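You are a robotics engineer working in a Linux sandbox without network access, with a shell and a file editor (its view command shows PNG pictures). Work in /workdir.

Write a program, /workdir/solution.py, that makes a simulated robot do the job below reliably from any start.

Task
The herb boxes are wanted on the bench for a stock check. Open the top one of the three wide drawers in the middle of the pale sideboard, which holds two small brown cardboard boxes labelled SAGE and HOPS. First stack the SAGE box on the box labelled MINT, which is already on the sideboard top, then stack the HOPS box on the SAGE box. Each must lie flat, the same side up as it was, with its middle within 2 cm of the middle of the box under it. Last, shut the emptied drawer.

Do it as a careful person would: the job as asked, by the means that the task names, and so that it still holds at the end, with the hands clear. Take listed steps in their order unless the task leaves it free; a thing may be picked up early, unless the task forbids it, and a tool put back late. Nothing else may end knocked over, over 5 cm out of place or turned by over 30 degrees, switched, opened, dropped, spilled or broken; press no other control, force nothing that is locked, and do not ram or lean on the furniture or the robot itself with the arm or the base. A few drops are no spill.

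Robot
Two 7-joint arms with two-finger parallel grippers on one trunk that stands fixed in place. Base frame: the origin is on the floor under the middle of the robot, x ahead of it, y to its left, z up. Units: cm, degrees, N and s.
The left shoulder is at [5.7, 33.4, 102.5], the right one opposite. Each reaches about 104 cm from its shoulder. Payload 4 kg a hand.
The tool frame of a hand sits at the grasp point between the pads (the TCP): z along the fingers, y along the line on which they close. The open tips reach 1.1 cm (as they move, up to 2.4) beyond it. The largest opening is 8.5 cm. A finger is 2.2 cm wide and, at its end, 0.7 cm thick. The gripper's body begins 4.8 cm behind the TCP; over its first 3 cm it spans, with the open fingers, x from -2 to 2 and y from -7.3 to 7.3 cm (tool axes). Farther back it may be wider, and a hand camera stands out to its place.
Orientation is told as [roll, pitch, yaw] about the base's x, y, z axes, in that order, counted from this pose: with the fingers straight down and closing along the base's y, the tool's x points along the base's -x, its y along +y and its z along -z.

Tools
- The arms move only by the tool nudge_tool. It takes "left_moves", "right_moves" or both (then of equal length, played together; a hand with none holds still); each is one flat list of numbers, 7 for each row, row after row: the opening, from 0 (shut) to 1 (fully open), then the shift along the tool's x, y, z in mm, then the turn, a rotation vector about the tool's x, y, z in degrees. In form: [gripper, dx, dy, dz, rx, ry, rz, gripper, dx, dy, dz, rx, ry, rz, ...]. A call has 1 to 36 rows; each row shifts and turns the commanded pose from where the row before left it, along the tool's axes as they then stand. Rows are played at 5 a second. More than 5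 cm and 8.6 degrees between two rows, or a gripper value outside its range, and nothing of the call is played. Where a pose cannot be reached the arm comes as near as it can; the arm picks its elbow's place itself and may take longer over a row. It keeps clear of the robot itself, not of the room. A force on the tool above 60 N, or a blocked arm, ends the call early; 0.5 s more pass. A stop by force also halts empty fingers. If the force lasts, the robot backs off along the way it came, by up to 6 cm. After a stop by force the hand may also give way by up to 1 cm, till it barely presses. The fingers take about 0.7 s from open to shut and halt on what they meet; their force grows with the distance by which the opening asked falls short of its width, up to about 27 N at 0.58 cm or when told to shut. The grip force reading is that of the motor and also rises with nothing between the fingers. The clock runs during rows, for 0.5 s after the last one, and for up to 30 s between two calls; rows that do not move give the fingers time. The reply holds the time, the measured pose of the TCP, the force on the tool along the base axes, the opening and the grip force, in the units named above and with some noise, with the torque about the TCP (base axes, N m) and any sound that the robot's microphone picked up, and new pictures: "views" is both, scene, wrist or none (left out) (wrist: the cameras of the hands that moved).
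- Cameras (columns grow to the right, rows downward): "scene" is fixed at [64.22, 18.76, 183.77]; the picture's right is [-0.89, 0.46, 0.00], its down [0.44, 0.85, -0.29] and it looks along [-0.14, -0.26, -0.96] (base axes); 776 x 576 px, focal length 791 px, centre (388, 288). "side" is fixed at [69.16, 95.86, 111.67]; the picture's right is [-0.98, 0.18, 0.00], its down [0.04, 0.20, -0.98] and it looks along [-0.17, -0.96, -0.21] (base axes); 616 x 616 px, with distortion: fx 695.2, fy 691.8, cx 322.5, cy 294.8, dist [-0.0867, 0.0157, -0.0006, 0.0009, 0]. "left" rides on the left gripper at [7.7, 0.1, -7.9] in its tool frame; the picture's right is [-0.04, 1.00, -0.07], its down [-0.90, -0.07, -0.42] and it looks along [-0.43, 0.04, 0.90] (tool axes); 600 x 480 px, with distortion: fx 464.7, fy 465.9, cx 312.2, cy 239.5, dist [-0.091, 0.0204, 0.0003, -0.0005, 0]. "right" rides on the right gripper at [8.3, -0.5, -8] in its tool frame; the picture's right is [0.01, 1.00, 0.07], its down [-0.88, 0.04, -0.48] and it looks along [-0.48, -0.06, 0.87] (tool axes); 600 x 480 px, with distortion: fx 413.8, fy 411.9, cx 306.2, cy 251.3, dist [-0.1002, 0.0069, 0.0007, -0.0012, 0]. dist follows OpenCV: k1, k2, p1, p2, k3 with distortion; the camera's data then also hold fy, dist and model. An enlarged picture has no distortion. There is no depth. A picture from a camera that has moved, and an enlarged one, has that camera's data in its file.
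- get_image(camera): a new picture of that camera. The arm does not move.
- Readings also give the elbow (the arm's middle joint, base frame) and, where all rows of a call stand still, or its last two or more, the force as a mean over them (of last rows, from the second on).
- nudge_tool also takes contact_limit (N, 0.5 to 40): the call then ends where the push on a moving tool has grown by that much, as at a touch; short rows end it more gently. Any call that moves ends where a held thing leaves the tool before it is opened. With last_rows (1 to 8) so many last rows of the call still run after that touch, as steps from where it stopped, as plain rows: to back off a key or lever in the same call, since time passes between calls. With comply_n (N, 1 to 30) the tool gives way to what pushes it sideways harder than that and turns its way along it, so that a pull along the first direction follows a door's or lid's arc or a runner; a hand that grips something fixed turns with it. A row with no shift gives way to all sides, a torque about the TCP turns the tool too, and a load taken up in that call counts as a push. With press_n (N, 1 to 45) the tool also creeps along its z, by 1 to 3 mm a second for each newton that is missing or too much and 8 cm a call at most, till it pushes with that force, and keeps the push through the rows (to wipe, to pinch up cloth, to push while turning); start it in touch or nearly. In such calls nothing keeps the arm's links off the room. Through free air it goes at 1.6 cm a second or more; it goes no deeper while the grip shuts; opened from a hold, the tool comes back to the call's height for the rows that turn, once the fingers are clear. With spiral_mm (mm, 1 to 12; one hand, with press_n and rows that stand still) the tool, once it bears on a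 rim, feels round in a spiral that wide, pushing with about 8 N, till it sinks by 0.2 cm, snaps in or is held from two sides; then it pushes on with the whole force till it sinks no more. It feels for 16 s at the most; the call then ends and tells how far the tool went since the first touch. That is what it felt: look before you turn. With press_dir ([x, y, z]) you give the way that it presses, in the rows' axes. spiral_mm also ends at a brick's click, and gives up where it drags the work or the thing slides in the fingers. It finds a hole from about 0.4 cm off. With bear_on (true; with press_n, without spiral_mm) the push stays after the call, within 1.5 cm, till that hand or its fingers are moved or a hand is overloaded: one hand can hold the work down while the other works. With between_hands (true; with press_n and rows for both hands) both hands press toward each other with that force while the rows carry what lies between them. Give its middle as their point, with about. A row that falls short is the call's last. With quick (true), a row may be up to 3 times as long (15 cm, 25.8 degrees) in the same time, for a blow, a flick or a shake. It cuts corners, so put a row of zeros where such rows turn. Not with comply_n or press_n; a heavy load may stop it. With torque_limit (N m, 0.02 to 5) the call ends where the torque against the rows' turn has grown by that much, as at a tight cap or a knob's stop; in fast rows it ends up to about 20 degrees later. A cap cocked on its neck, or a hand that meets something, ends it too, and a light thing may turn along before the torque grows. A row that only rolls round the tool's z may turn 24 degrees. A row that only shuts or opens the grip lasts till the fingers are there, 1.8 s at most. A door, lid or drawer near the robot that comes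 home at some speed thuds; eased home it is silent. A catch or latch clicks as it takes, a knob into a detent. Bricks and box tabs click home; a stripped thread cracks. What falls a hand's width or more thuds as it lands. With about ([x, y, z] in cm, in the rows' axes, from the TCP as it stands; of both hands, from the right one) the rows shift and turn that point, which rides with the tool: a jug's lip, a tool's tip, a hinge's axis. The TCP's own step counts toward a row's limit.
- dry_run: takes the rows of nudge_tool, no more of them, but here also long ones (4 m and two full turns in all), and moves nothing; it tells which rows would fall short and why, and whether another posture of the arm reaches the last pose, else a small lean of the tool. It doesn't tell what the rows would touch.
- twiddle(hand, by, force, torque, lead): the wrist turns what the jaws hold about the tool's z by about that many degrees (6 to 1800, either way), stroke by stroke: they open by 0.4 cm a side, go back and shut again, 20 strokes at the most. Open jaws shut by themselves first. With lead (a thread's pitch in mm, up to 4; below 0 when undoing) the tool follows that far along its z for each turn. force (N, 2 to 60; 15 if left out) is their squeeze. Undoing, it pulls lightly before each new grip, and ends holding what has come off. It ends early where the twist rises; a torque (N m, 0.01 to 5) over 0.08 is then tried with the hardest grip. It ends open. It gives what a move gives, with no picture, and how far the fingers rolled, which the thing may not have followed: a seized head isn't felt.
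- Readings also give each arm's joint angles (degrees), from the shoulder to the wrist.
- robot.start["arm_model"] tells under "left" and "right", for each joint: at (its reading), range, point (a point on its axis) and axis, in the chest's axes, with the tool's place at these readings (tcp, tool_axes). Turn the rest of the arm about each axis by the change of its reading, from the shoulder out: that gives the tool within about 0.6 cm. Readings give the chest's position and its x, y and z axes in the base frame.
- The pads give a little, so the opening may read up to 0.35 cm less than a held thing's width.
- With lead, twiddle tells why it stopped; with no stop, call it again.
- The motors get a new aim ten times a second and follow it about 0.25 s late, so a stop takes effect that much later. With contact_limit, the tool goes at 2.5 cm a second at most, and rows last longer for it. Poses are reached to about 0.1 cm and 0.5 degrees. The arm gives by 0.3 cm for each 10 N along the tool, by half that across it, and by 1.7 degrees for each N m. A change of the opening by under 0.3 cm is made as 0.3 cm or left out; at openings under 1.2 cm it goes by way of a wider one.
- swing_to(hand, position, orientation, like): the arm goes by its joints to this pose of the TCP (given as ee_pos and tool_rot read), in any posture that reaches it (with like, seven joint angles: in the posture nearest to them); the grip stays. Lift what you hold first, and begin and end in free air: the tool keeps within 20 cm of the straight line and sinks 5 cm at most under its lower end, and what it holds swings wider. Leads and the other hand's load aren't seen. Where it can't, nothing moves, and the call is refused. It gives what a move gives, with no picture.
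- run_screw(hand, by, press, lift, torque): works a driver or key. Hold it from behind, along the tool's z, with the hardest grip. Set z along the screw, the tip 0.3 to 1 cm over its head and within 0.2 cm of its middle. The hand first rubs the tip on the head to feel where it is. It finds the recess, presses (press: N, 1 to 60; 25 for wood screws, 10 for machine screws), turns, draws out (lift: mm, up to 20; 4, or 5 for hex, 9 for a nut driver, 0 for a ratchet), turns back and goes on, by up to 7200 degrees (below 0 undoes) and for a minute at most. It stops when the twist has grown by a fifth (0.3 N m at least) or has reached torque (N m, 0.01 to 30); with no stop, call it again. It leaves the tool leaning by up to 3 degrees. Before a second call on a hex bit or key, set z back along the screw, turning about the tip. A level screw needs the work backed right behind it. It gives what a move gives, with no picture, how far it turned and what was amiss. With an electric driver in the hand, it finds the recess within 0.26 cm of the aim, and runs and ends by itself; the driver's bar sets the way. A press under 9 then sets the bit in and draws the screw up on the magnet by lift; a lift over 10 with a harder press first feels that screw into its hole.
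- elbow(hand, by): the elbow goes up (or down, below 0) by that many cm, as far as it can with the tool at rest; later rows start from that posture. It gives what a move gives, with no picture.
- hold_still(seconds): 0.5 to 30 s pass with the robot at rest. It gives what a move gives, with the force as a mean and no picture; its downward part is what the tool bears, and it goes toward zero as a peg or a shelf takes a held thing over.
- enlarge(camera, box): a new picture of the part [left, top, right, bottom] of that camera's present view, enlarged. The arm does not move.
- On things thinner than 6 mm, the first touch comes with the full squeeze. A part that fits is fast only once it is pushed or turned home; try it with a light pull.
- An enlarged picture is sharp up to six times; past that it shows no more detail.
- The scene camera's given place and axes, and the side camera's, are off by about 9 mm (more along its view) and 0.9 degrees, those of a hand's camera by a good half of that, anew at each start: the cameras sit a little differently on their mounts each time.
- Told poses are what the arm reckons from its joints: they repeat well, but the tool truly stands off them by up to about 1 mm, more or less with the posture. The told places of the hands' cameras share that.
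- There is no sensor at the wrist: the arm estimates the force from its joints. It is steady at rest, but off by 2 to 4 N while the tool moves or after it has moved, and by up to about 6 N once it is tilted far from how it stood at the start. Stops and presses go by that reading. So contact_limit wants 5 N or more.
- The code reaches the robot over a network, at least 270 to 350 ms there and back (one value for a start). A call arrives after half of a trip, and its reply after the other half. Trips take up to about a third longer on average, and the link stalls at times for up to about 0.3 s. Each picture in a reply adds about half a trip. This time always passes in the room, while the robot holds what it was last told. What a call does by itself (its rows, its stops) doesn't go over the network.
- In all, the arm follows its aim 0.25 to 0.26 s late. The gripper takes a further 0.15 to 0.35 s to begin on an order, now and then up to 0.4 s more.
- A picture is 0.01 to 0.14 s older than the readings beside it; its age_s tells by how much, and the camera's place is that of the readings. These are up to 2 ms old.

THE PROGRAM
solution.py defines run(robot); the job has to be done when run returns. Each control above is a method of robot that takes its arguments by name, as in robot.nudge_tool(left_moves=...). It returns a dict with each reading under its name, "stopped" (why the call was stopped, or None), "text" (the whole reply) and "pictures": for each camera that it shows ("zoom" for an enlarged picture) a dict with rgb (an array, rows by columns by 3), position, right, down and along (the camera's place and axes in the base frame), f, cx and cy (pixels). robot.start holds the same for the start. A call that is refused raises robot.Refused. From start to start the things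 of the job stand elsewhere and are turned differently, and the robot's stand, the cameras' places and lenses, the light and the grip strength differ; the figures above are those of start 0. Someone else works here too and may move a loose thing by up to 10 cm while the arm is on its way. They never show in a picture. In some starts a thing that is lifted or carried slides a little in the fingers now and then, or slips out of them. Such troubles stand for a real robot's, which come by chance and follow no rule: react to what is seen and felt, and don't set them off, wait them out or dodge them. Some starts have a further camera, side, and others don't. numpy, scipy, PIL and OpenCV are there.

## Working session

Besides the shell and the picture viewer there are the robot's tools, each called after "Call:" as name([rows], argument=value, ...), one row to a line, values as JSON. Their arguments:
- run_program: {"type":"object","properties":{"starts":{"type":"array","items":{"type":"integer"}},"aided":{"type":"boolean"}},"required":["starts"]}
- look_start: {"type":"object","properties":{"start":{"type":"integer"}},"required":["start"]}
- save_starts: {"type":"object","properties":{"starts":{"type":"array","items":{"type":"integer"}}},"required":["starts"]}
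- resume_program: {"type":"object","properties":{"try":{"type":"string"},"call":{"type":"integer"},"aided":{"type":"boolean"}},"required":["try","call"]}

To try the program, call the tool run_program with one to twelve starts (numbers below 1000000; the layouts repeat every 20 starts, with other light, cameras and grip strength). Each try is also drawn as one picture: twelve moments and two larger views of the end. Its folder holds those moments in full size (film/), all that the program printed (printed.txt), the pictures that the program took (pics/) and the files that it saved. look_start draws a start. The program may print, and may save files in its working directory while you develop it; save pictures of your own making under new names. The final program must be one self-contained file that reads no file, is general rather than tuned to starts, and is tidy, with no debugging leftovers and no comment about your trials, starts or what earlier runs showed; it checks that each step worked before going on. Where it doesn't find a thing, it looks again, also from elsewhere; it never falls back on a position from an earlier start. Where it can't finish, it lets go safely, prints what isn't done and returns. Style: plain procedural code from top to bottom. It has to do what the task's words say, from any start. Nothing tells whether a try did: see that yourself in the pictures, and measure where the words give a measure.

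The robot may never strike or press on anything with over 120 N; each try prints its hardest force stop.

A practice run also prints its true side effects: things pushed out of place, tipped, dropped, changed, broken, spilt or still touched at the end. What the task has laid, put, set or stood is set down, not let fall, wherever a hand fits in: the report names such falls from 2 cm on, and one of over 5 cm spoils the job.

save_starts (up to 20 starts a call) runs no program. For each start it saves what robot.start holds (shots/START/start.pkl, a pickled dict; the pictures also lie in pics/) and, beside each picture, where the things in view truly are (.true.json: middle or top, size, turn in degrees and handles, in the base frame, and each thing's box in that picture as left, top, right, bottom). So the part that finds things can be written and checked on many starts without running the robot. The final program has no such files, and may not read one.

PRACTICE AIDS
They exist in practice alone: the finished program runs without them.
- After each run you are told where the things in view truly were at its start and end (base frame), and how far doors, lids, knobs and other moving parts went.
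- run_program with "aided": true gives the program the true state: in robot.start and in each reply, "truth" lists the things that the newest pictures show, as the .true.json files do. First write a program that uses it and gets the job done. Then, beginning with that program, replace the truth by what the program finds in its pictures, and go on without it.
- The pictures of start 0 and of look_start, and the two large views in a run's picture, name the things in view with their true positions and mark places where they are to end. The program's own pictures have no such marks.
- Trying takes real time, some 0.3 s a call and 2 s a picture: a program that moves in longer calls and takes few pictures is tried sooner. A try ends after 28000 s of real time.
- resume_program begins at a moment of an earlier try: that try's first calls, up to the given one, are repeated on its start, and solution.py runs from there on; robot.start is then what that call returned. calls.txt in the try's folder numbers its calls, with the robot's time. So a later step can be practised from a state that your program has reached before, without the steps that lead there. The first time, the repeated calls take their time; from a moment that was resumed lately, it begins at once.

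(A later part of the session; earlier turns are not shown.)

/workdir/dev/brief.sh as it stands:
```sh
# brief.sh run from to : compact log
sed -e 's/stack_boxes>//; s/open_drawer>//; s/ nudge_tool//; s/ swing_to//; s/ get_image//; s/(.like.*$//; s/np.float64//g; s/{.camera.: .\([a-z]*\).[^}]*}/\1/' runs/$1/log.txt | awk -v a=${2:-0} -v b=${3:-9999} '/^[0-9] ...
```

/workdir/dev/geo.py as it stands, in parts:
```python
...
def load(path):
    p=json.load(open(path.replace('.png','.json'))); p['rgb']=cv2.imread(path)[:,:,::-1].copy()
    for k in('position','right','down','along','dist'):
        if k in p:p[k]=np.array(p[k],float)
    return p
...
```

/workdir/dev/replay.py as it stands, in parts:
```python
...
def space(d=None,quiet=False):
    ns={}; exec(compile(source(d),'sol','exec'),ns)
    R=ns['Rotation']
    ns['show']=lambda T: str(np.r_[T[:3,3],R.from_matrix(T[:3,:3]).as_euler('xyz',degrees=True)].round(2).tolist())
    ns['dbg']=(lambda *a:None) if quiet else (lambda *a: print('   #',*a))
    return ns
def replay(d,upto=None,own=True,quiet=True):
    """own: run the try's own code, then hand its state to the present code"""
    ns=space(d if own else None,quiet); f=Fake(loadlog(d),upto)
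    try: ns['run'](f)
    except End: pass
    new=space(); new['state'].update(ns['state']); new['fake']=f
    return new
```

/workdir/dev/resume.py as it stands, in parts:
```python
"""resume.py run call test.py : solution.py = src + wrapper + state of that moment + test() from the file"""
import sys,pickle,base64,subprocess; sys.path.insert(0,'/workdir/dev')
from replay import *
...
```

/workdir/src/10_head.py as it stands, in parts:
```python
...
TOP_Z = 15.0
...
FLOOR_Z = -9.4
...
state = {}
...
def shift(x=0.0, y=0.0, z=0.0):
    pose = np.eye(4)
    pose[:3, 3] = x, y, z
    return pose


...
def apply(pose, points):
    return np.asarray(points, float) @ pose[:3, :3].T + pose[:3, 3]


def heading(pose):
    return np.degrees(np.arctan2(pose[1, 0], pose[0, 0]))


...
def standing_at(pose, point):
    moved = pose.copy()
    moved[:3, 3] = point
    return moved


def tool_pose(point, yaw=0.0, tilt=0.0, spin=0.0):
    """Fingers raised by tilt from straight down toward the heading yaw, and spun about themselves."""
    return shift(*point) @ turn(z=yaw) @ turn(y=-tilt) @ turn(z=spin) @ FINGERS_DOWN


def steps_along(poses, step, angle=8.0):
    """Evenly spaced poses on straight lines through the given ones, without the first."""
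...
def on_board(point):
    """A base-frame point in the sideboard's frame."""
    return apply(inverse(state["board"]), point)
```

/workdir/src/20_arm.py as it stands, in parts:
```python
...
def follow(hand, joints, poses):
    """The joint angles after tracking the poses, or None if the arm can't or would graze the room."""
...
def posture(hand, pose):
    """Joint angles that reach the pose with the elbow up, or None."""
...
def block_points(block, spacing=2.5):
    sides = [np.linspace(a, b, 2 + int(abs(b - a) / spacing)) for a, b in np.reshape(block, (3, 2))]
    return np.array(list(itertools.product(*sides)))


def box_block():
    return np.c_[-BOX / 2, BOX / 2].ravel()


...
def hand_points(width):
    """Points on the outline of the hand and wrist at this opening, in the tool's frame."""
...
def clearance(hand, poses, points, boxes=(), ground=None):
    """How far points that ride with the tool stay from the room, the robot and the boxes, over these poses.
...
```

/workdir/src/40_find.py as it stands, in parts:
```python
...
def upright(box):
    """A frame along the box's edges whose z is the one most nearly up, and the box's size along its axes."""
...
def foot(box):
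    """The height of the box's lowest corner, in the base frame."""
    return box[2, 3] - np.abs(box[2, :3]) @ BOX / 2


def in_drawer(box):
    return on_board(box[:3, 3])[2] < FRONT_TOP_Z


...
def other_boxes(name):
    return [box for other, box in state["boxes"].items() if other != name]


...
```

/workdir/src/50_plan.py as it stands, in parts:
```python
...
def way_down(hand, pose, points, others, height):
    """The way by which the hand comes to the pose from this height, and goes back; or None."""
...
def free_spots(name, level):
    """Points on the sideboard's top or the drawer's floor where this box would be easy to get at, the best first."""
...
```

```bash
cd /workdir && bash dev/brief.sh 011_start32 20 200 210 | tail -120
```

```text
20 measure_sideboard>look left [6.41, ([83.2, 8.1, 64.4], 152.0, 0), ([77.9, 1.1, 88.8], -4.0, 0), ([87.3, -7.9, 64.4], 135.0, 0)]
21 measure_sideboard>travel>swing left t 73.7 [43.34, 5.2, 111.93] [-1.2, -8.1, 11.8] F [1.7, 1.9, -0.6] w 8.53 0.1 q [ 41 16 2 74 5 84 128] 
22 measure_sideboard>look left [6.41, ([83.2, 8.1, 64.4], 152.0, 0), ([77.9, 1.1, 88.8], -4.0, 0), ([87.3, -7.9, 64.4], 135.0, 0)]
23 measure_sideboard>travel>swing left t 80.9 [50.08, 5.51, 81.32] [-0.1, -40.2, 1.9] F [1.4, 0.1, -0.7] w 8.53 0.0 q [ 47 40 -2 121 105 33 29] 
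24 measure_sideboard>look left [6.41, ([83.2, 8.1, 64.4], 152.0, 0), ([77.9, 1.1, 88.8], -4.0, 0), ([87.3, -7.9, 64.4], 135.0, 0)]
 # board [64.58, -0.03, 72.06, 0.0, 0.0, 1.02] 6.495231427614061
25 pull_knob>travel>swing left t 83.3 [50.27, -0.3, 81.35] [-0.1, -40.1, 1.0] F [0.3, 2.0, -1.9] w 8.53 0.0 q [ 54 42 0 113 92 32 40] 
26 pull_knob>glide left t 85.0 [55.43, -0.21, 75.18] [0.1, -40.0, 1.0] F [-0.5, 1.2, -0.1] w 8.53 0.0 q [ 49 52 1 106 102 29 33] 
27 pull_knob>feel_way>glide left {'contact_limit': 10} t 87.4 [58.01, -0.12, 72.12] [0.1, -40.0, 1.0] F [0.2, 0.0, 0.1] w 8.53 0.1 q [ 47 57 2 102 106 28 31] 
28 pull_knob>grip left t 89.8 [57.95, -0.04, 72.17] [0.1, -40.1, 1.0] F [0.0, 2.6, -0.1] w 3.4 30.8 q [ 47 57 1 102 107 28 31] 
29 pull_knob>glide left {'comply_n': 12} t 94.2 [38.15, -0.32, 72.17] [-0.1, -40.8, 1.4] F [11.6, 2.5, -1.1] w 3.4 31.0 q [ 64 55 -9 122 105 47 7] 
30 pull_knob>grip left t 96.7 [38.12, -0.31, 72.18] [-0.2, -40.7, 1.3] F [-1.1, 0.4, -1.5] w 8.53 0.1 q [ 64 55 -9 123 105 47 7] 
31 pull_knob>glide left t 98.7 [34.93, -0.56, 83.1] [-0.2, -40.2, 1.3] F [-0.6, -0.2, -1.5] w 8.53 0.0 q [ 64 37 -14 124 84 48 28] 
32 see_opening>travel>glide left t 100.7 [34.51, -0.8, 96.02] [-0.2, -39.6, 1.3] F [-1.5, -0.2, -2.4] w 8.53 0.1 q [ 59 20 -21 117 61 55 59] 
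33 see_opening>travel>swing left t 104.3 [36.21, -0.56, 92.02] [-2.0, -8.0, 16.0] F [-1.9, 1.5, -1.3] w 8.53 0.1 q [ 52 24 -1 102 9 50 106] 
34 see_opening>find_knob>look left [26.24, ([63.4, 7.8, 64.4], 152.0, 0), ([77.9, 1.1, 88.8], -4.0, 0), ([67.4, -8.2, 64.4], 135.0, 0)]
 # knob 26.32804850622147 [26.22] [0.19 0.06] 0.8596821811312091
35 hook_front>grip left t 107.2 [36.19, -0.56, 92.02] [-2.0, -8.0, 16.0] F [-2.0, 1.5, -1.3] w 0.0 22.2 q [ 52 24 -1 102 9 50 106] 
36 hook_front>travel>swing left t 109.8 [45.42, -0.36, 92.34] [-0.2, 0.0, 1.0] F [-2.8, -1.0, -0.5] w 0.0 21.8 q [ 38 34 -3 83 2 63 138] 
37 hook_front>feel_way>glide left {'contact_limit': 10} t 113.9 [45.46, -0.38, 84.34] [-0.2, 0.0, 1.0] F [0.1, 0.3, -0.4] w 0.0 22.1 q [ 39 40 -2 88 2 52 138] 
38 hook_front>glide left t 117.3 [36.36, -0.46, 84.37] [-0.4, -0.6, 1.3] F [12.1, -0.1, -0.8] w 0.0 21.4 q [ 47 33 -2 103 2 44 130] 
39 hook_front>glide left t 118.7 [37.53, -0.49, 84.34] [-0.2, 0.0, 1.0] F [-1.6, 1.2, -1.7] w 0.0 22.3 q [ 45 34 -2 100 2 45 131] 
40 hook_front>glide left t 120.1 [37.56, -0.52, 92.44] [-0.2, -0.1, 1.0] F [0.2, 0.2, -3.1] w 0.0 22.5 q [ 44 27 -4 94 2 58 131] 
41 hook_front>grip left t 122.2 [37.56, -0.54, 92.4] [-0.2, 0.0, 1.0] F [0.2, 0.2, -3.2] w 8.53 0.1 q [ 44 27 -4 94 2 58 131] 
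42 see_opening>travel>swing left t 124.9 [29.19, -0.63, 92.09] [-2.1, -7.6, 15.9] F [0.3, 0.4, 0.4] w 8.53 0.0 q [ 61 19 0 109 9 48 98] 
43 see_opening>find_knob>look left [33.68, ([55.9, 7.7, 64.4], 152.0, 0), ([77.9, 1.1, 88.8], -4.0, 0), ([60.0, -8.3, 64.4], 135.0, 0)]
 # knob 33.420260773425326 [33.68] [0.2 0.06] 0.8140718026571473
44 take_stock>overviews>travel>swing left t 128.3 [45.91, -0.32, 96.02] [0.9, 6.2, 11.2] F [-0.5, -0.9, -2.3] w 8.53 0.0 q [ 36 36 -3 72 -3 76 132] 
45 take_stock>overviews>look left [33.68, ([55.9, 7.7, 64.4], 152.0, 0), ([77.9, 1.1, 88.8], -4.0, 0), ([60.0, -8.3, 64.4], 135.0, 0)]
46 take_stock>overviews>look_closely enlarge right [33.68, ([55.9, 7.7, 64.4], 152.0, 0), ([77.9, 1.1, 88.8], -4.0, 0), ([60.0, -8.3, 64.4], 135.0, 0)]
 # stock {'SAGE': '[55.76, 7.69, 64.66, 0.0, 0.0, 151.88]', 'HOPS': '[59.88, -8.18, 64.66, 0.0, 0.0, 135.85]', 'MINT': '[77.7, 1.04, 89.06, 0.0, 0.0, -3.17]'}
 # plan SAGE ((7.21), (7.5), 8.5, '[55.71, 7.6, 65.54, 180.0, -30.0, 61.88]', 'held', '[-0.35, 0.0, 0.81, -150.0, 0.0, -90.0]', 'goal', '[77.7, 1.04, 93.06, 0.0, 0.0, 41.83]')
47 move_box>travel>swing left t 146.3 [54.25, 4.96, 96.91] [0.1, 29.9, -118.0] F [-0.3, -0.4, -0.4] w 8.53 0.0 q [ 46 43 2 65 27 82 -113] 
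48 move_box>glide left t 149.9 [54.26, 4.9, 70.69] [0.0, 29.9, -118.0] F [-0.2, -0.2, -0.8] w 8.53 0.1 q [ 48 64 4 75 31 55 -128] 
49 move_box>take_hold>look left [33.68, ([55.9, 7.7, 64.4], 152.0, 0), ([77.9, 1.1, 88.8], -4.0, 0), ([60.0, -8.3, 64.4], 135.0, 0)]
 # track SAGE left [55.91, 7.55, 64.62, 0.37, 0.22, 151.98] [0.05 0.97 0.17 0.2 ]
50 move_box>take_hold>glide left t 151.8 [54.78, 5.44, 69.35] [0.0, 29.9, -118.0] F [-0.9, -0.1, -0.3] w 8.53 0.0 q [ 47 65 4 75 31 54 -128] 
51 move_box>take_hold>feel_way>glide left {'contact_limit': 7} t 155.0 [55.84, 7.43, 65.47] [0.0, 29.9, -118.1] F [-0.1, -0.8, -1.0] w 8.53 0.1 q [ 46 69 6 75 32 49 -129] 
52 move_box>take_hold>grip_gently>grip left t 156.4 [55.84, 7.41, 65.49] [0.1, 29.9, -118.1] F [-0.1, -0.8, -1.0] w 7.84 0.0 q [ 46 69 6 75 32 49 -129] 
53 move_box>take_hold>grip_gently>grip left t 157.7 [55.84, 7.41, 65.49] [0.1, 29.9, -118.1] F [0.0, -0.8, -1.0] w 7.52 0.1 q [ 46 69 6 75 32 49 -129] 
54 move_box>take_hold>grip_gently>grip left t 159.4 [55.82, 7.39, 65.55] [0.0, 29.9, -118.1] F [-0.2, -1.2, 0.0] w 7.36 7.7 q [ 46 69 6 75 32 49 -129] 
55 move_box>take_hold>grip_gently>grip left t 160.9 [55.77, 7.41, 65.48] [0.0, 29.9, -118.1] F [0.5, -0.4, -1.2] w 7.69 0.1 q [ 46 69 6 75 32 49 -129] 
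56 move_box>take_hold>grip_gently>grip left t 162.5 [55.78, 7.43, 65.56] [0.0, 29.9, -118.1] F [-0.5, -1.0, 2.9] w 7.32 11.4 q [ 46 69 6 75 32 49 -129] 
57 move_box>glide left t 164.5 [54.25, 4.93, 70.68] [0.0, 29.9, -118.1] F [-0.3, 1.2, -1.9] w 7.32 10.5 q [ 48 64 4 75 31 55 -128] 
58 move_box>glide left t 167.6 [54.26, 4.91, 96.87] [0.0, 29.9, -118.1] F [0.0, 0.5, -1.6] w 7.32 10.2 q [ 46 43 2 65 27 82 -113] 
59 move_box>carry_over>glide left t 171.5 [77.6, 1.11, 98.85] [-0.1, 29.9, 131.9] F [-2.8, 0.8, -0.4] w 7.28 10.2 q [ 5 59 -49 41 33 62 15] 
60 move_box>carry_over>still_there>look_closely enlarge right [33.68, ([77.9, 0.9, 97.2], 42.0, 3), ([77.9, 1.1, 88.8], -4.0, 0), ([60.0, -8.3, 64.4], 135.0, 0)]
 # track MINT right [77.66, 0.98, 89.17, 0.31, -0.01, -3.22] [ 0.08 0.17 -0.14 0.99]
61 move_box>glide left t 173.5 [77.67, 1.14, 96.37] [-0.2, 29.9, 131.9] F [-1.5, 0.1, -0.2] w 7.28 11.0 q [ 4 60 -48 45 33 58 15] 
62 move_box>set_down>feel_way>glide left {'contact_limit': 7} t 177.2 [77.67, 1.1, 94.32] [-0.2, 29.9, 131.9] F [-1.7, 0.6, 1.1] w 7.32 10.6 q [ 4 60 -47 47 33 55 14] ('STOP', 'stopped in row 14 (left hand): th
63 move_box>set_down>feel_way>glide left {'contact_limit': 7} t 178.8 [77.65, 1.13, 94.28] [-0.2, 29.9, 131.9] F [-2.3, 2.0, 1.4] w 7.32 10.6 q [ 4 60 -47 47 33 55 14] ('STOP', 'stopped in row 4 (left hand): th
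64 move_box>set_down>grip left t 180.4 [77.64, 1.13, 94.27] [-0.2, 29.9, 131.9] F [-1.8, 1.2, 0.0] w 8.53 0.0 q [ 4 60 -47 47 33 55 14] 
65 move_box>set_down>glide left t 182.4 [75.28, 3.76, 100.37] [-0.2, 29.9, 131.9] F [-1.7, 1.5, -1.1] w 8.53 0.0 q [ 0 54 -49 51 30 59 15] 
66 take_stock>overviews>travel>swing left t 189.4 [46.59, -0.33, 103.08] [0.9, 5.8, 11.1] F [0.0, 0.2, -1.7] w 8.53 0.1 q [ 37 34 0 62 -4 88 132] 
67 take_stock>overviews>travel>glide left t 190.9 [45.85, -0.37, 96.09] [0.9, 5.8, 11.1] F [-1.8, 1.2, -0.3] w 8.53 0.0 q [ 38 36 1 73 -4 76 133] 
68 take_stock>overviews>look left [33.68, ([77.8, 0.9, 92.8], 42.0, 0), ([77.9, 1.1, 88.8], -4.0, 0), ([60.0, -8.3, 64.4], 135.0, 0)]
69 take_stock>overviews>look_closely enlarge right [33.68, ([77.8, 0.9, 92.8], 42.0, 0), ([77.9, 1.1, 88.8], -4.0, 0), ([60.0, -8.3, 64.4], 135.0, 0)]
 # stock {'HOPS': '[59.93, -8.15, 64.66, 0.0, 0.0, 135.85]', 'SAGE': '[77.61, 0.87, 93.06, 0.0, 0.0, 42.41]', 'MINT': '[77.7, 1.04, 89.06, 0.0, 0.0, -3.17]'}
 # plan HOPS ((3.14), (5.5), (8.1), '[59.68, -7.91, 65.97, 180.0, -30.0, -44.15]', 'held', '[-0.35, 0.0, 1.31, -180.0, 30.0, -180.0]', 'goal', '[77.61, 0.87, 97.06, 0.0, 0.0, 177.41]')
70 move_box>travel>swing left t 206.7 [55.69, -5.86, 101.38] [-0.2, 30.2, 135.8] F [-1.3, 0.8, 0.2] w 8.53 0.0 q [36 26 -1 86 -6 38 12] 
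71 move_box>grip left t 208.2 [55.69, -5.86, 101.35] [-0.2, 30.2, 135.7] F [-1.2, 0.8, 0.2] w 8.12 0.1 q [36 26 -1 86 -6 38 12] 
72 move_box>glide left t 212.2 [57.58, -5.88, 71.14] [-0.2, 30.2, 135.8] F [-0.6, 0.5, 0.4] w 8.12 0.1 q [30 57 -7 97 -5 -3 17] 
73 move_box>take_hold>look left [33.68, ([77.8, 0.9, 92.8], 42.0, 0), ([77.9, 1.1, 88.8], -4.0, 0), ([60.0, -8.3, 64.4], 135.0, 0)]
 # track HOPS left [59.87, -8.23, 64.61, -0.33, 0.5, 135.81] [ 0.05 0.19 0.98 -0.11]
74 move_box>take_hold>glide left t 214.1 [58.02, -6.51, 69.85] [-0.2, 30.1, 135.7] F [-0.3, 0.1, 0.1] w 8.12 0.0 q [31 59 -7 95 -6 -3 17] 
75 move_box>take_hold>feel_way>glide left {'contact_limit': 7} t 217.3 [59.66, -8.05, 65.91] [-0.2, 30.1, 135.7] F [-1.0, 0.4, 0.3] w 8.12 0.0 q [31 65 -6 89 -5 -3 17] 
76 move_box>take_hold>grip_gently>grip left t 218.9 [59.66, -8.04, 65.94] [-0.2, 30.1, 135.7] F [-1.1, 0.4, 0.3] w 5.84 0.0 q [31 65 -6 89 -5 -3 17] 
77 move_box>take_hold>grip_gently>grip left t 220.2 [59.65, -8.04, 65.93] [-0.2, 30.1, 135.7] F [-1.1, 0.3, 0.3] w 5.52 0.2 q [31 65 -6 89 -5 -3 17] 
78 move_box>take_hold>grip_gently>grip left t 221.4 [59.65, -8.04, 65.96] [-0.2, 30.1, 135.7] F [-1.1, 0.4, 0.5] w 5.4 7.6 q [31 65 -6 89 -5 -3 17] 
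79 move_box>take_hold>grip_gently>grip left t 223.1 [59.65, -8.04, 65.96] [-0.2, 30.1, 135.7] F [-1.1, 0.3, 0.3] w 5.73 0.1 q [31 65 -6 89 -5 -3 17] 
80 move_box>take_hold>grip_gently>grip left t 224.7 [59.68, -8.07, 65.99] [-0.2, 30.2, 135.7] F [-1.7, 0.2, 3.1] w 5.36 11.2 q [31 65 -6 89 -5 -3 17] 
81 move_box>glide left t 226.9 [57.54, -5.86, 71.17] [0.2, 29.9, 135.9] F [0.1, 1.3, -0.9] w 5.36 11.3 q [30 57 -7 96 -5 -2 17] 
82 move_box>glide left t 229.7 [56.15, -5.87, 93.11] [0.2, 29.8, 136.0] F [-1.8, 0.2, 0.4] w 4.91 0.0 q [34 32 -2 93 -8 26 14] ('STOP', 'stopped in row 10 (left hand): the held thing left the tool; the commande
83 move_box>glide left t 231.1 [55.66, -5.84, 101.41] [0.2, 29.8, 135.9] F [-1.2, 0.9, -1.3] w 4.91 0.0 q [35 26 -1 86 -6 38 12] 
84 take_stock>overviews>travel>swing left t 238.1 [45.95, -0.35, 96.01] [1.1, 6.0, 11.3] F [-1.0, -0.1, -1.0] w 4.91 0.0 q [ 36 36 -3 72 -2 77 131] 
85 take_stock>overviews>grip left t 240.0 [45.94, -0.35, 96.04] [1.1, 6.0, 11.3] F [-0.9, -0.4, -1.1] w 8.53 0.0 q [ 36 36 -3 72 -2 77 131] 
86 take_stock>overviews>look left [33.68, ([77.8, 0.9, 92.8], 42.0, 0), ([77.9, 1.1, 88.8], -4.0, 0), ([56.5, -6.2, 64.4], 136.0, 0)]
87 take_stock>overviews>look_closely enlarge right [33.68, ([77.8, 0.9, 92.8], 42.0, 0), ([77.9, 1.1, 88.8], -4.0, 0), ([56.5, -6.2, 64.4], 136.0, 0)]
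 # stock {'HOPS': '[56.41, -6.06, 64.66, 0.0, 0.0, 135.96]', 'SAGE': '[77.6, 0.85, 93.06, 0.0, 0.0, 42.38]', 'MINT': '[77.7, 1.04, 89.06, 0.0, 0.0, -3.17]'}
 # plan HOPS ((3.14), (5.5), (8.1), '[56.16, -5.82, 65.97, 180.0, -30.0, -44.04]', 'held', '[-0.35, 0.0, 1.31, -180.0, 30.0, -180.0]', 'goal', '[77.6, 0.85, 97.06, 0.0, 0.0, 177.38]')
88 move_box>travel>swing left t 256.1 [54.01, -3.73, 101.34] [0.1, 29.8, 136.0] F [-1.9, 0.4, -1.0] w 8.53 0.0 q [34 23 -1 91 -7 36 14] 
89 move_box>grip left t 257.8 [54.01, -3.72, 101.33] [0.1, 29.8, 136.0] F [-1.9, 0.4, -1.0] w 8.12 0.1 q [34 23 -1 91 -7 36 14] 
90 move_box>glide left t 261.9 [54.02, -3.76, 71.28] [0.1, 29.8, 136.0] F [-1.9, 0.8, -0.2] w 8.12 0.1 q [ 29 54 -8 105 -7 -8 19] 
91 move_box>take_hold>look left [33.68, ([77.8, 0.9, 92.8], 42.0, 0), ([77.9, 1.1, 88.8], -4.0, 0), ([56.5, -6.2, 64.4], 136.0, 0)]
 # track HOPS left [56.39, -6.09, 64.62, -0.77, 0.44, 135.86] [ 0.05 0.19 0.98 -0.11]
92 move_box>take_hold>glide left t 263.7 [54.54, -4.25, 69.98] [0.1, 29.8, 136.0] F [-0.6, 0.5, -0.4] w 8.12 0.0 q [ 30 56 -8 103 -7 -9 19] 
93 move_box>take_hold>feel_way>glide left {'contact_limit': 7} t 267.0 [56.16, -5.89, 66.05] [0.1, 29.8, 136.0] F [-2.3, 1.3, 0.9] w 8.12 0.1 q [31 62 -8 97 -7 -9 18] 
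94 move_box>take_hold>grip_gently>grip left t 268.8 [56.17, -5.88, 66.05] [0.1, 29.8, 136.0] F [-2.3, 1.3, 0.9] w 5.84 0.0 q [30 62 -8 97 -7 -9 18] 
95 move_box>take_hold>grip_gently>grip left t 270.1 [56.17, -5.88, 66.05] [0.1, 29.8, 136.0] F [-2.3, 1.3, 0.9] w 5.52 0.1 q [30 62 -8 97 -7 -9 18] 
96 move_box>take_hold>grip_gently>grip left t 271.8 [56.16, -5.88, 66.08] [0.1, 29.8, 136.0] F [-2.4, 1.4, 1.2] w 5.4 7.4 q [30 62 -8 97 -7 -9 18] 
97 move_box>take_hold>grip_gently>grip left t 273.4 [56.16, -5.88, 66.08] [0.1, 29.8, 136.0] F [-2.3, 1.3, 0.9] w 5.75 0.1 q [30 62 -8 97 -7 -9 18] 
98 move_box>take_hold>grip_gently>grip left t 275.1 [56.18, -5.87, 66.12] [0.1, 29.8, 136.0] F [-2.1, 1.2, 0.9] w 5.36 11.2 q [30 62 -8 97 -7 -9 18] 
99 move_box>glide left t 277.3 [53.97, -3.71, 71.31] [0.1, 29.8, 136.0] F [-0.1, -0.7, -3.1] w 5.36 10.9 q [ 29 54 -8 105 -6 -8 18] 
100 move_box>glide left t 280.7 [53.9, -3.77, 101.48] [0.1, 29.8, 136.0] F [-0.9, -0.1, -1.2] w 5.36 11.2 q [35 23 -1 91 -7 37 14] 
101 move_box>carry_over>glide left t 282.8 [65.57, -1.5, 103.46] [0.2, 29.8, 156.4] F [-1.1, 1.2, -0.5] w 5.12 0.1 q [37 33 10 71 -3 47 -5] ('STOP', 'stopped in row 7 (left hand): the held thing left the tool; 
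102 move_box>carry_over>glide left t 284.8 [54.05, -3.7, 103.45] [-0.1, 30.0, 136.2] F [-1.0, 1.0, -1.3] w 5.12 0.0 q [34 22 -1 89 -6 40 12] 
103 move_box>glide left t 285.9 [54.01, -3.72, 101.38] [0.0, 29.9, 136.2] F [0.2, 1.3, 0.3] w 5.12 0.0 q [34 23 -2 91 -6 36 12] 
104 take_stock>overviews>travel>swing left t 292.8 [45.89, -0.36, 96.06] [0.9, 5.7, 11.0] F [0.1, -0.1, -1.5] w 5.12 0.0 q [ 36 36 -3 72 -2 76 131] 
105 take_stock>overviews>grip left t 294.5 [45.9, -0.36, 96.06] [0.9, 5.7, 11.0] F [0.1, 0.0, -1.4] w 8.53 0.1 q [ 36 36 -3 72 -2 76 131] 
106 take_stock>overviews>look left [33.68, ([77.8, 0.9, 92.8], 42.0, 0), ([77.9, 1.1, 88.8], -4.0, 0), ([67.4, 10.8, 64.4], -90.0, 0)]
107 take_stock>overviews>look_closely enlarge right [33.68, ([77.8, 0.9, 92.8], 42.0, 0), ([77.9, 1.1, 88.8], -4.0, 0), ([67.4, 10.8, 64.4], -90.0, 0)]
 # stock {'HOPS': '[67.17, 10.83, 64.66, 0.0, 0.0, -89.28]', 'SAGE': '[77.56, 0.79, 93.06, 0.0, 0.0, 42.43]', 'MINT': '[77.7, 1.04, 89.06, 0.0, 0.0, -3.17]'}
 # plan HOPS None
 # plan HOPS None
 # slide HOPS 0.4 None
cpu 35.283632598
```

View /workdir/runs/011_start32/film.png

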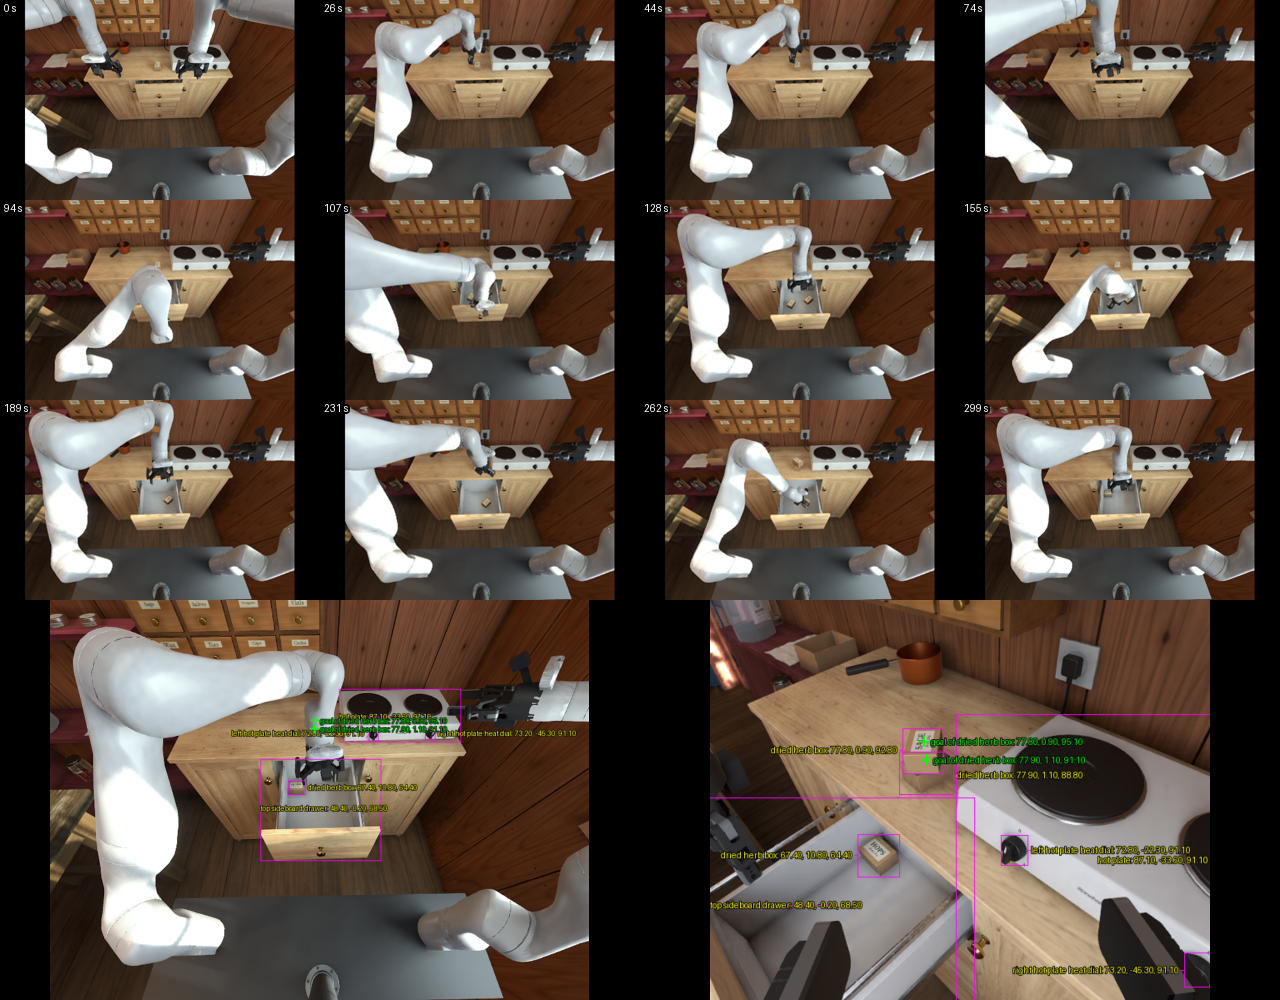

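```bash
cd /workdir && cat > /tmp/s1.py <<'E'
import sys,pickle; sys.path.insert(0,'/workdir/dev')
from replay import *
ns=replay('011_start32',107)
st=dict(ns['state']); st.pop('robot'); pickle.dump(st,open('/tmp/st32.pkl','wb'))
E
python3 /tmp/s1.py
cat > /tmp/s2.py <<'E'
import sys,pickle; sys.path.insert(0,'/workdir/dev')
from replay import *
ns=space(); ns['state'].update(pickle.load(open('/tmp/st32.pkl','rb'))); globals().update(ns)
hand='left';name='HOPS'
box, others = state["boxes"][name], other_boxes(name)
print(on_board(box[:3,3]))
frame, size = upright(box)
moves = [shift(*spot[:2] - box[:2, 3]) for spot in free_spots(name, FLOOR_Z if in_drawer(box) else TOP_Z)]
move = max(moves, key=lambda move: min(0.3, clearance(hand, steps_along([box, move @ box], 2.5),block_points(box_block()), others, foot(box) - 0.5)))
print(move[:3,3])
points=hand_points(0)
for tilt, yaw, spin in itertools.product((15, 30, 45), range(-60, 61, 30), (0, 180)):
    pose = tool_pose([0, 0, 0], heading(state["board"]) + yaw, tilt, spin)
    placed = apply(pose, points)
    tip = placed[placed[:, 2] < placed[:, 2].min() + 0.05].mean(axis=0)
    pose = standing_at(pose, apply(frame, [0, 0, size[2] / 2]) - tip)
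    sliding = steps_along([pose @ shift(z=-6), pose, move @ pose, move @ pose @ shift(z=-4)], 3)
    way = way_down(hand, pose, points, others, state["board"][2, 3] + TOP_Z + 8)
    j=None if not way else posture(hand,way[0])
    print(tilt,yaw,spin,round(clearance(hand, sliding, points, others, foot(box)),2),round(clearance(hand, [pose], points, others, foot(box)),2), bool(way), j, None if j is None else follow(hand, j, steps_along(way[:2], 3) + sliding))
E
python3 /tmp/s2.py
```

```text
Not done: the hand can't get at the HOPS box
[ 2.79 10.81 -7.4 ]
[-17.43 -11.12   0.  ]
15 -60 0 -1.34 -1.34 False None None
15 -60 180 -1.34 -1.34 False None None
15 -30 0 -1.34 -1.34 False None None
15 -30 180 -1.34 -1.34 False None None
15 0 0 -1.32 -0.96 True [ 30.97  23.35   0.01  97.57  10.84  46.79 141.41] [ 49.88  49.65  10.11  99.23   7.97  21.07 127.76]
15 0 180 -1.22 -1.22 True [ 31.18  23.37   0.    97.54  10.9   46.83 -38.78] [ 49.89  49.66  10.11  99.22   7.97  21.07 -52.25]
15 30 0 -1.34 -1.34 False None None
15 30 180 -1.34 -1.34 False None None
15 60 0 -1.34 -1.34 False None None
15 60 180 -1.34 -1.34 False None None
30 -60 0 -1.2 -1.03 False None None
30 -60 180 -1.34 -1.13 False None None
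30 -30 0 -1.05 -1.01 True [  25.35   21.29    0.    107.81   -5.05   21.02 -172.11] [  39.27   48.56   -2.34  120.58  -22.09  -20.06 -168.59]
30 -30 180 -1.34 -1.13 True [ 25.35  21.29   0.   107.81  -5.09  21.01   7.93] [ 39.28  48.57  -2.35 120.58 -22.12 -20.07  11.42]
30 0 0 -0.74 -0.59 True [ 37.11  24.64  -0.03 102.21  34.07  33.51 116.33] [ 72.72  53.91  30.51 111.82  29.52   1.83  92.37]
30 0 180 -1.34 -1.13 True [ 37.13  24.65  -0.03 102.2   34.08  33.52 -63.69] [ 72.73  53.92  30.51 111.81  29.54   1.84 -87.67]
30 30 0 -0.79 0.64 True [44.77 27.64  0.04 97.01 37.   53.59 82.21] [61.02 55.49  8.31 93.27 40.39 37.26 58.8 ]
30 30 180 -1.34 -1.13 True [ 44.77  27.66   0.03  97.    37.    53.6  -97.8 ] [  61.01   55.5     8.3    93.24   40.39   37.28 -121.2 ]
30 60 0 -1.15 -1.03 False None None
30 60 180 -1.34 -1.13 False None None
45 -60 0 -1.6 -1.6 False None None
45 -60 180 -1.6 -1.6 False None None
45 -30 0 -1.04 -1.03 False None None
45 -30 180 -1.04 -1.0 False None None
45 0 0 -1.39 -0.59 True [ 47.73  27.52   0.   109.16  74.63  33.46  69.39] None
45 0 180 -0.89 -0.59 True [  47.73   27.52    0.    109.16   74.66   33.45 -110.64] None
45 30 0 -0.88 1.86 True [49.63 34.02  0.05 96.41 56.36 56.89 63.72] None
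45 30 180 -0.85 -0.54 True [  49.64   34.04    0.04   96.39   56.36   56.9  -116.28] None
45 60 0 -1.03 1.71 False None None
45 60 180 -1.25 -1.07 False None None
```

```bash
cd /workdir && nproc && free -g | head -2 && for d in runs/011_* runs/007_*; do echo $d $(grep -c "left the tool" $d/log.txt) $(grep -c "# slide" $d/log.txt) $(grep -c "# plan" $d/log.txt) $(grep -c "REFUSED" $d/log.txt) $(grep cpu $d/log.txt) $(grep -o "'sound[^}]*" $d/log.txt | tr '\n' ' ' | cut -c1-100); done; grep -h "comply_n" runs/011_*/log.txt | sed 's/.* F /F /' | cut -c1-50
```

```text
2
               total        used        free      shared  buff/cache   available
Mem:               3           0           3           0           0           3
runs/011_start13 1 0 3 1 cpu 37.322484370999994
runs/011_start14 0 0 2 0 cpu 28.703172311000003
runs/011_start15 0 1 4 0 cpu 32.947505432
runs/011_start16 0 0 2 0 cpu 29.735298184
runs/011_start17 0 0 2 0 cpu 29.427593431000002
runs/011_start19 0 0 2 0 cpu 28.986259933
runs/011_start27 0 1 4 0 cpu 33.257089234000006
runs/011_start28 0 0 4 0 cpu 54.70984695
runs/011_start29 0 0 2 0 cpu 29.460124411
runs/011_start32 2 1 5 0 cpu 35.283632598
runs/007_start0 0 0 2 0 cpu 14.941535754
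runs/007_start1 0 0 2 0 cpu 16.293143865999998
runs/007_start10 1 0 3 0 cpu 21.816823710999998
runs/007_start11 3 0 5 0 cpu 24.216654366
runs/007_start12 3 0 0 0 cpu 8.905963919
runs/007_start2 0 0 2 0 cpu 15.583632575
runs/007_start3 0 0 2 0 cpu 15.468409269
runs/007_start5 0 0 2 0 cpu 16.017741575
runs/007_start6 0 0 2 0 cpu 17.138355647
runs/007_start7 0 0 1 0 cpu 10.169765905999999
runs/007_start8 0 0 0 0 cpu 8.025705438
runs/007_start9 0 0 2 0 cpu 19.900274706999998
F [18.1, 4.8, -0.3] w 3.4 28.9 q [ 64  57  -8 120 
F [14.7, 2.0, 0.3] w 3.38 33.2 q [ 63  56 -10 122 
F [19.0, 7.3, -0.3] w 3.41 31.0 q [ 61  59 -12 122
F [18.7, -4.7, 0.5] w 3.4 21.8 q [ 50  62 -16 137 
F [19.5, -1.4, 1.3] w 3.41 27.9 q [ 52  59 -18 133
F [17.7, 7.7, -1.8] w 3.4 29.6 q [ 46  61 -21 139 
F [15.6, -4.6, -0.5] w 3.39 26.8 q [ 55  57 -14 13
F [14.6, 2.5, 0.1] w 3.4 35.7 q [ 76  58   3 104  
F [10.8, 0.0, -1.0] w 3.39 20.1 q [ 60  56 -11 128
F [11.6, 2.5, -1.1] w 3.4 31.0 q [ 64  55  -9 122 
```

```bash
cd /workdir && grep -B2 -A3 REFUSED runs/011_start13/log.txt | cut -c1-330; echo; bash dev/brief.sh 011_start13 0 999 | grep -E "left the|# stock|# plan"; echo; bash dev/brief.sh 011_start15 0 999 | grep -E "slide|# stock|# plan"; echo;  bash dev/brief.sh 011_start28 0 999 | grep -E "slide|# stock|# plan|# board"
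```

```text
15 measure_sideboard>travel>swing swing_to left  t 57.6 [51.6, 0.24, 80.26] [-0.2, -40.2, 3.4] F [0.4, 1.2, -0.1] w 8.52 0.0 q [ 53  44   0 111  92  32  40] ('like', array([ 53,  44,   0, 111,  91,  32,  40]))  
16 measure_sideboard>look get_image {'camera': 'left'} [6.79, ([75.2, 5.1, 88.0], 19.0, 0), ([73.5, 3.7, 63.5], -43.0, 0)]
17 swing_to REFUSED it found no way there; nothing moved
18 measure_sideboard>travel>glide nudge_tool left  t 61.7 [44.71, 5.78, 110.89] [-1.5, -8.0, 13.0] F [2.2, -0.9, 0.5] w 8.52 0.1 q [ 15  21 -35  74  18  84 118]   
19 measure_sideboard>look get_image {'camera': 'left'} [6.79, ([75.2, 5.1, 88.0], 19.0, 0), ([73.5, 3.7, 63.5], -43.0, 0)]
20 measure_sideboard>travel>swing swing_to left  t 67.9 [51.3, 6.21, 80.26] [0.3, -39.9, 3.2] F [0.8, 1.2, 0.6] w 8.52 0.0 q [ 47  42  -1 120 106  32  29] ('like', array([ 48,  42,   0, 120, 107,  31,  27]))  

 # stock {'HOPS': '[47.12, 2.06, 63.63, 0.0, 0.0, -43.7]', 'SAGE': '[65.71, 6.65, 63.63, 0.0, 0.0, -87.33]', 'MINT': '[75.14, 4.88, 88.03, 0.0, 0.0, 19.44]'}
 # plan SAGE ((5.96), (7.5), 8.5, '[65.31, 6.63, 64.72, 180.0, -45.0, 2.67]', 'held', '[-0.49, -0.0, 1.06, 135.0, -0.0, 90.0]', 'goal', '[75.14, 4.88, 92.03, 0.0, 0.0, -160.56]')
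 # stock {'HOPS': '[47.07, 2.07, 63.63, 0.0, 0.0, -43.36]', 'SAGE': '[75.22, 4.98, 92.03, 0.0, 0.0, -160.99]', 'MINT': '[75.14, 4.88, 88.03, 0.0, 0.0, 19.44]'}
 # plan HOPS ((4.64), (5.5), (8.1), '[47.94, 1.24, 64.33, 180.0, 15.0, -43.36]', 'held', '[-0.98, 0.0, 0.99, 180.0, 15.0, 0.0]', 'goal', '[75.22, 4.98, 96.03, 0.0, 0.0, 169.01]')
80 move_box>carry_over>glide left t 222.9 [56.36, 1.69, 101.58] [0.3, -15.2, 93.4] F [1.9, 0.2, -0.4] w 4.96 0.1 q [ 36 52 -5 32 15 106 50] ('STOP', 'stopped in row 7 (left hand): the held thing left the tool; the commanded pose i
 # stock {'HOPS': '[54.42, 2.78, 63.63, 0.0, 0.0, -74.75]', 'SAGE': '[75.2, 4.94, 92.03, 0.0, 0.0, -160.91]', 'MINT': '[75.14, 4.88, 88.03, 0.0, 0.0, 19.44]'}
 # plan HOPS ((3.94), (5.5), (8.1), '[54.1, 3.94, 64.33, -180.0, -15.0, -74.75]', 'held', '[0.98, 0.0, 0.99, 180.0, -15.0, -0.0]', 'goal', '[75.2, 4.94, 96.03, 0.0, 0.0, -10.91]')
 # stock {'HOPS': '[75.23, 4.73, 96.03, 0.0, 0.0, -11.18]', 'SAGE': '[75.2, 4.94, 92.03, 0.0, 0.0, -160.91]', 'MINT': '[75.14, 4.88, 88.03, 0.0, 0.0, 19.44]'}

 # stock {'HOPS': '[56.35, -8.08, 62.61, 0.0, 0.0, -159.01]', 'SAGE': '[45.63, 9.17, 62.61, 0.0, 0.0, -121.87]', 'MINT': '[73.24, -6.54, 87.01, 0.0, 0.0, -20.93]'}
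 # plan SAGE None
 # plan SAGE None
 # slide SAGE 1.734530624279057 ('[45.65, 9.62, 67.21, -180.0, 15.0, -92.34]', '[51.1, 5.45, 67.21, -180.0, 15.0, -92.34]')
39 slide_box>grip right t 116.9 [47.23, -0.82, 94.0] [-1.2, 6.0, -12.6] F [2.0, 1.5, 1.7] w 0.0 21.9 q [ 34 37 -3 73 -2 74 132] 
40 slide_box>travel>swing right t 130.8 [46.6, 8.02, 92.99] [-0.3, -14.9, 88.0] F [2.0, 2.0, 0.5] w 0.0 22.3 q [ 41 35 2 82 -15 54 -123] 
41 slide_box>glide right t 134.6 [45.68, 9.64, 68.63] [-0.3, -14.9, 88.0] F [1.3, 2.3, 2.5] w 0.0 22.1 q [ 39 58 -4 90 -20 23 -116] 
42 slide_box>feel_way>glide right {'contact_limit': 6} t 138.4 [45.7, 9.56, 67.18] [-0.3, -14.8, 87.9] F [1.0, 0.5, 4.1] w 0.0 20.5 q [ 39 59 -4 90 -20 22 -115] ('STOP', 'stopped in row 14 (right hand): the force on the tool chang
43 slide_box>glide right t 141.9 [51.14, 5.47, 67.18] [0.3, -15.1, 87.3] F [0.0, 0.9, 4.9] w 0.0 21.1 q [ 31 61 -5 85 -19 26 -109] 
44 slide_box>glide right t 143.4 [51.11, 4.32, 70.88] [0.4, -15.1, 87.3] F [0.5, 3.1, 0.6] w 0.0 22.1 q [ 31 56 -4 87 -19 29 -109] 
 # stock {'SAGE': '[50.93, 5.13, 62.61, 0.0, 0.0, -121.83]', 'HOPS': '[56.36, -8.09, 62.61, 0.0, 0.0, -158.87]', 'MINT': '[73.21, -6.48, 87.01, 0.0, 0.0, -21.15]'}
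 # plan SAGE ((1.49), (5.5), (8.1), '[50.74, 4.83, 63.92, 180.0, -30.0, 58.17]', 'held', '[-0.35, 0.0, 1.31, -180.0, 30.0, -180.0]', 'goal', '[73.21, -6.48, 91.01, 0.0, 0.0, 158.85]')
 # stock {'HOPS': '[56.38, -8.08, 62.61, 0.0, 0.0, -158.88]', 'SAGE': '[73.17, -6.36, 91.01, 0.0, 0.0, 159.0]', 'MINT': '[73.21, -6.48, 87.01, 0.0, 0.0, -21.15]'}
 # plan HOPS ((5.45), (5.5), (8.1), '[57.44, -7.67, 63.54, 180.0, -15.0, 21.12]', 'held', '[-1.34, 0.0, 0.6, 180.0, 15.0, 180.0]', 'goal', '[73.17, -6.36, 95.01, 0.0, 0.0, -171.0]')
 # stock {'HOPS': '[73.03, -6.28, 95.01, -0.0, 0.0, -169.89]', 'SAGE': '[73.17, -6.36, 91.01, 0.0, 0.0, 159.0]', 'MINT': '[73.21, -6.48, 87.01, 0.0, 0.0, -21.15]'}

 # board [54.96, -12.16, 71.65, 0.0, 0.0, -2.55] 4.163977876628978
 # board [55.07, -12.25, 70.92, 0.0, 0.0, -2.02] 4.472596669579825
 # stock {'HOPS': '[45.67, -17.04, 63.52, 0.0, 0.0, -22.01]', 'SAGE': '[44.79, -7.34, 63.52, 0.0, 0.0, -173.04]', 'MINT': '[63.27, -15.06, 87.92, 0.0, 0.0, -177.55]'}
 # plan SAGE ((2.17), (5.5), (8.1), '[45.34, -7.27, 65.35, 180.0, -30.0, 6.96]', 'held', '[-1.39, -0.0, 1.31, 180.0, 30.0, 180.0]', 'goal', '[63.27, -15.06, 91.92, 0.0, 0.0, -177.55]')
 # stock {'HOPS': '[45.67, -17.05, 63.52, 0.0, 0.0, -22.01]', 'SAGE': '[63.31, -15.04, 91.92, 0.0, 0.0, -178.65]', 'MINT': '[63.27, -15.06, 87.92, 0.0, 0.0, -177.55]'}
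 # plan HOPS ((1.03), (5.5), (8.1), '[45.34, -16.92, 64.83, 180.0, -30.0, -22.01]', 'held', '[-0.35, 0.0, 1.31, 180.0, -30.0, 0.0]', 'goal', '[63.31, -15.04, 95.92, -0.0, 0.0, 1.35]')
 # stock {'HOPS': '[64.2, -13.84, 94.71, -0.0, 0.0, -0.33]', 'SAGE': '[63.31, -15.04, 91.92, 0.0, 0.0, -178.65]', 'MINT': '[63.27, -15.06, 87.92, 0.0, 0.0, -177.55]'}
 # plan HOPS ((3.31), (5.5), (8.1), '[64.75, -13.85, 96.53, 180.0, 30.0, 179.67]', 'held', '[1.39, 0.0, 1.31, 180.0, -30.0, 180.0]', 'goal', '[63.31, -15.04, 95.92, -0.0, 0.0, 1.35]')
 # stock {'HOPS': '[64.22, -13.84, 94.71, 0.0, 0.0, -0.32]', 'SAGE': '[63.31, -15.04, 91.92, 0.0, 0.0, -178.65]', 'MINT': '[63.27, -15.06, 87.92, 0.0, 0.0, -177.55]'}
 # plan HOPS ((3.31), (5.5), (8.1), '[64.77, -13.85, 96.54, 180.0, -30.0, -0.32]', 'held', '[-1.39, 0.0, 1.31, 180.0, -30.0, -0.0]', 'goal', '[63.31, -15.04, 95.92, -0.0, 0.0, 1.35]')
 # stock {'HOPS': '[63.5, -14.86, 95.92, -0.0, 0.0, -0.27]', 'SAGE': '[63.31, -15.04, 91.92, 0.0, 0.0, -178.65]', 'MINT': '[63.27, -15.06, 87.92, 0.0, 0.0, -177.55]'}
```

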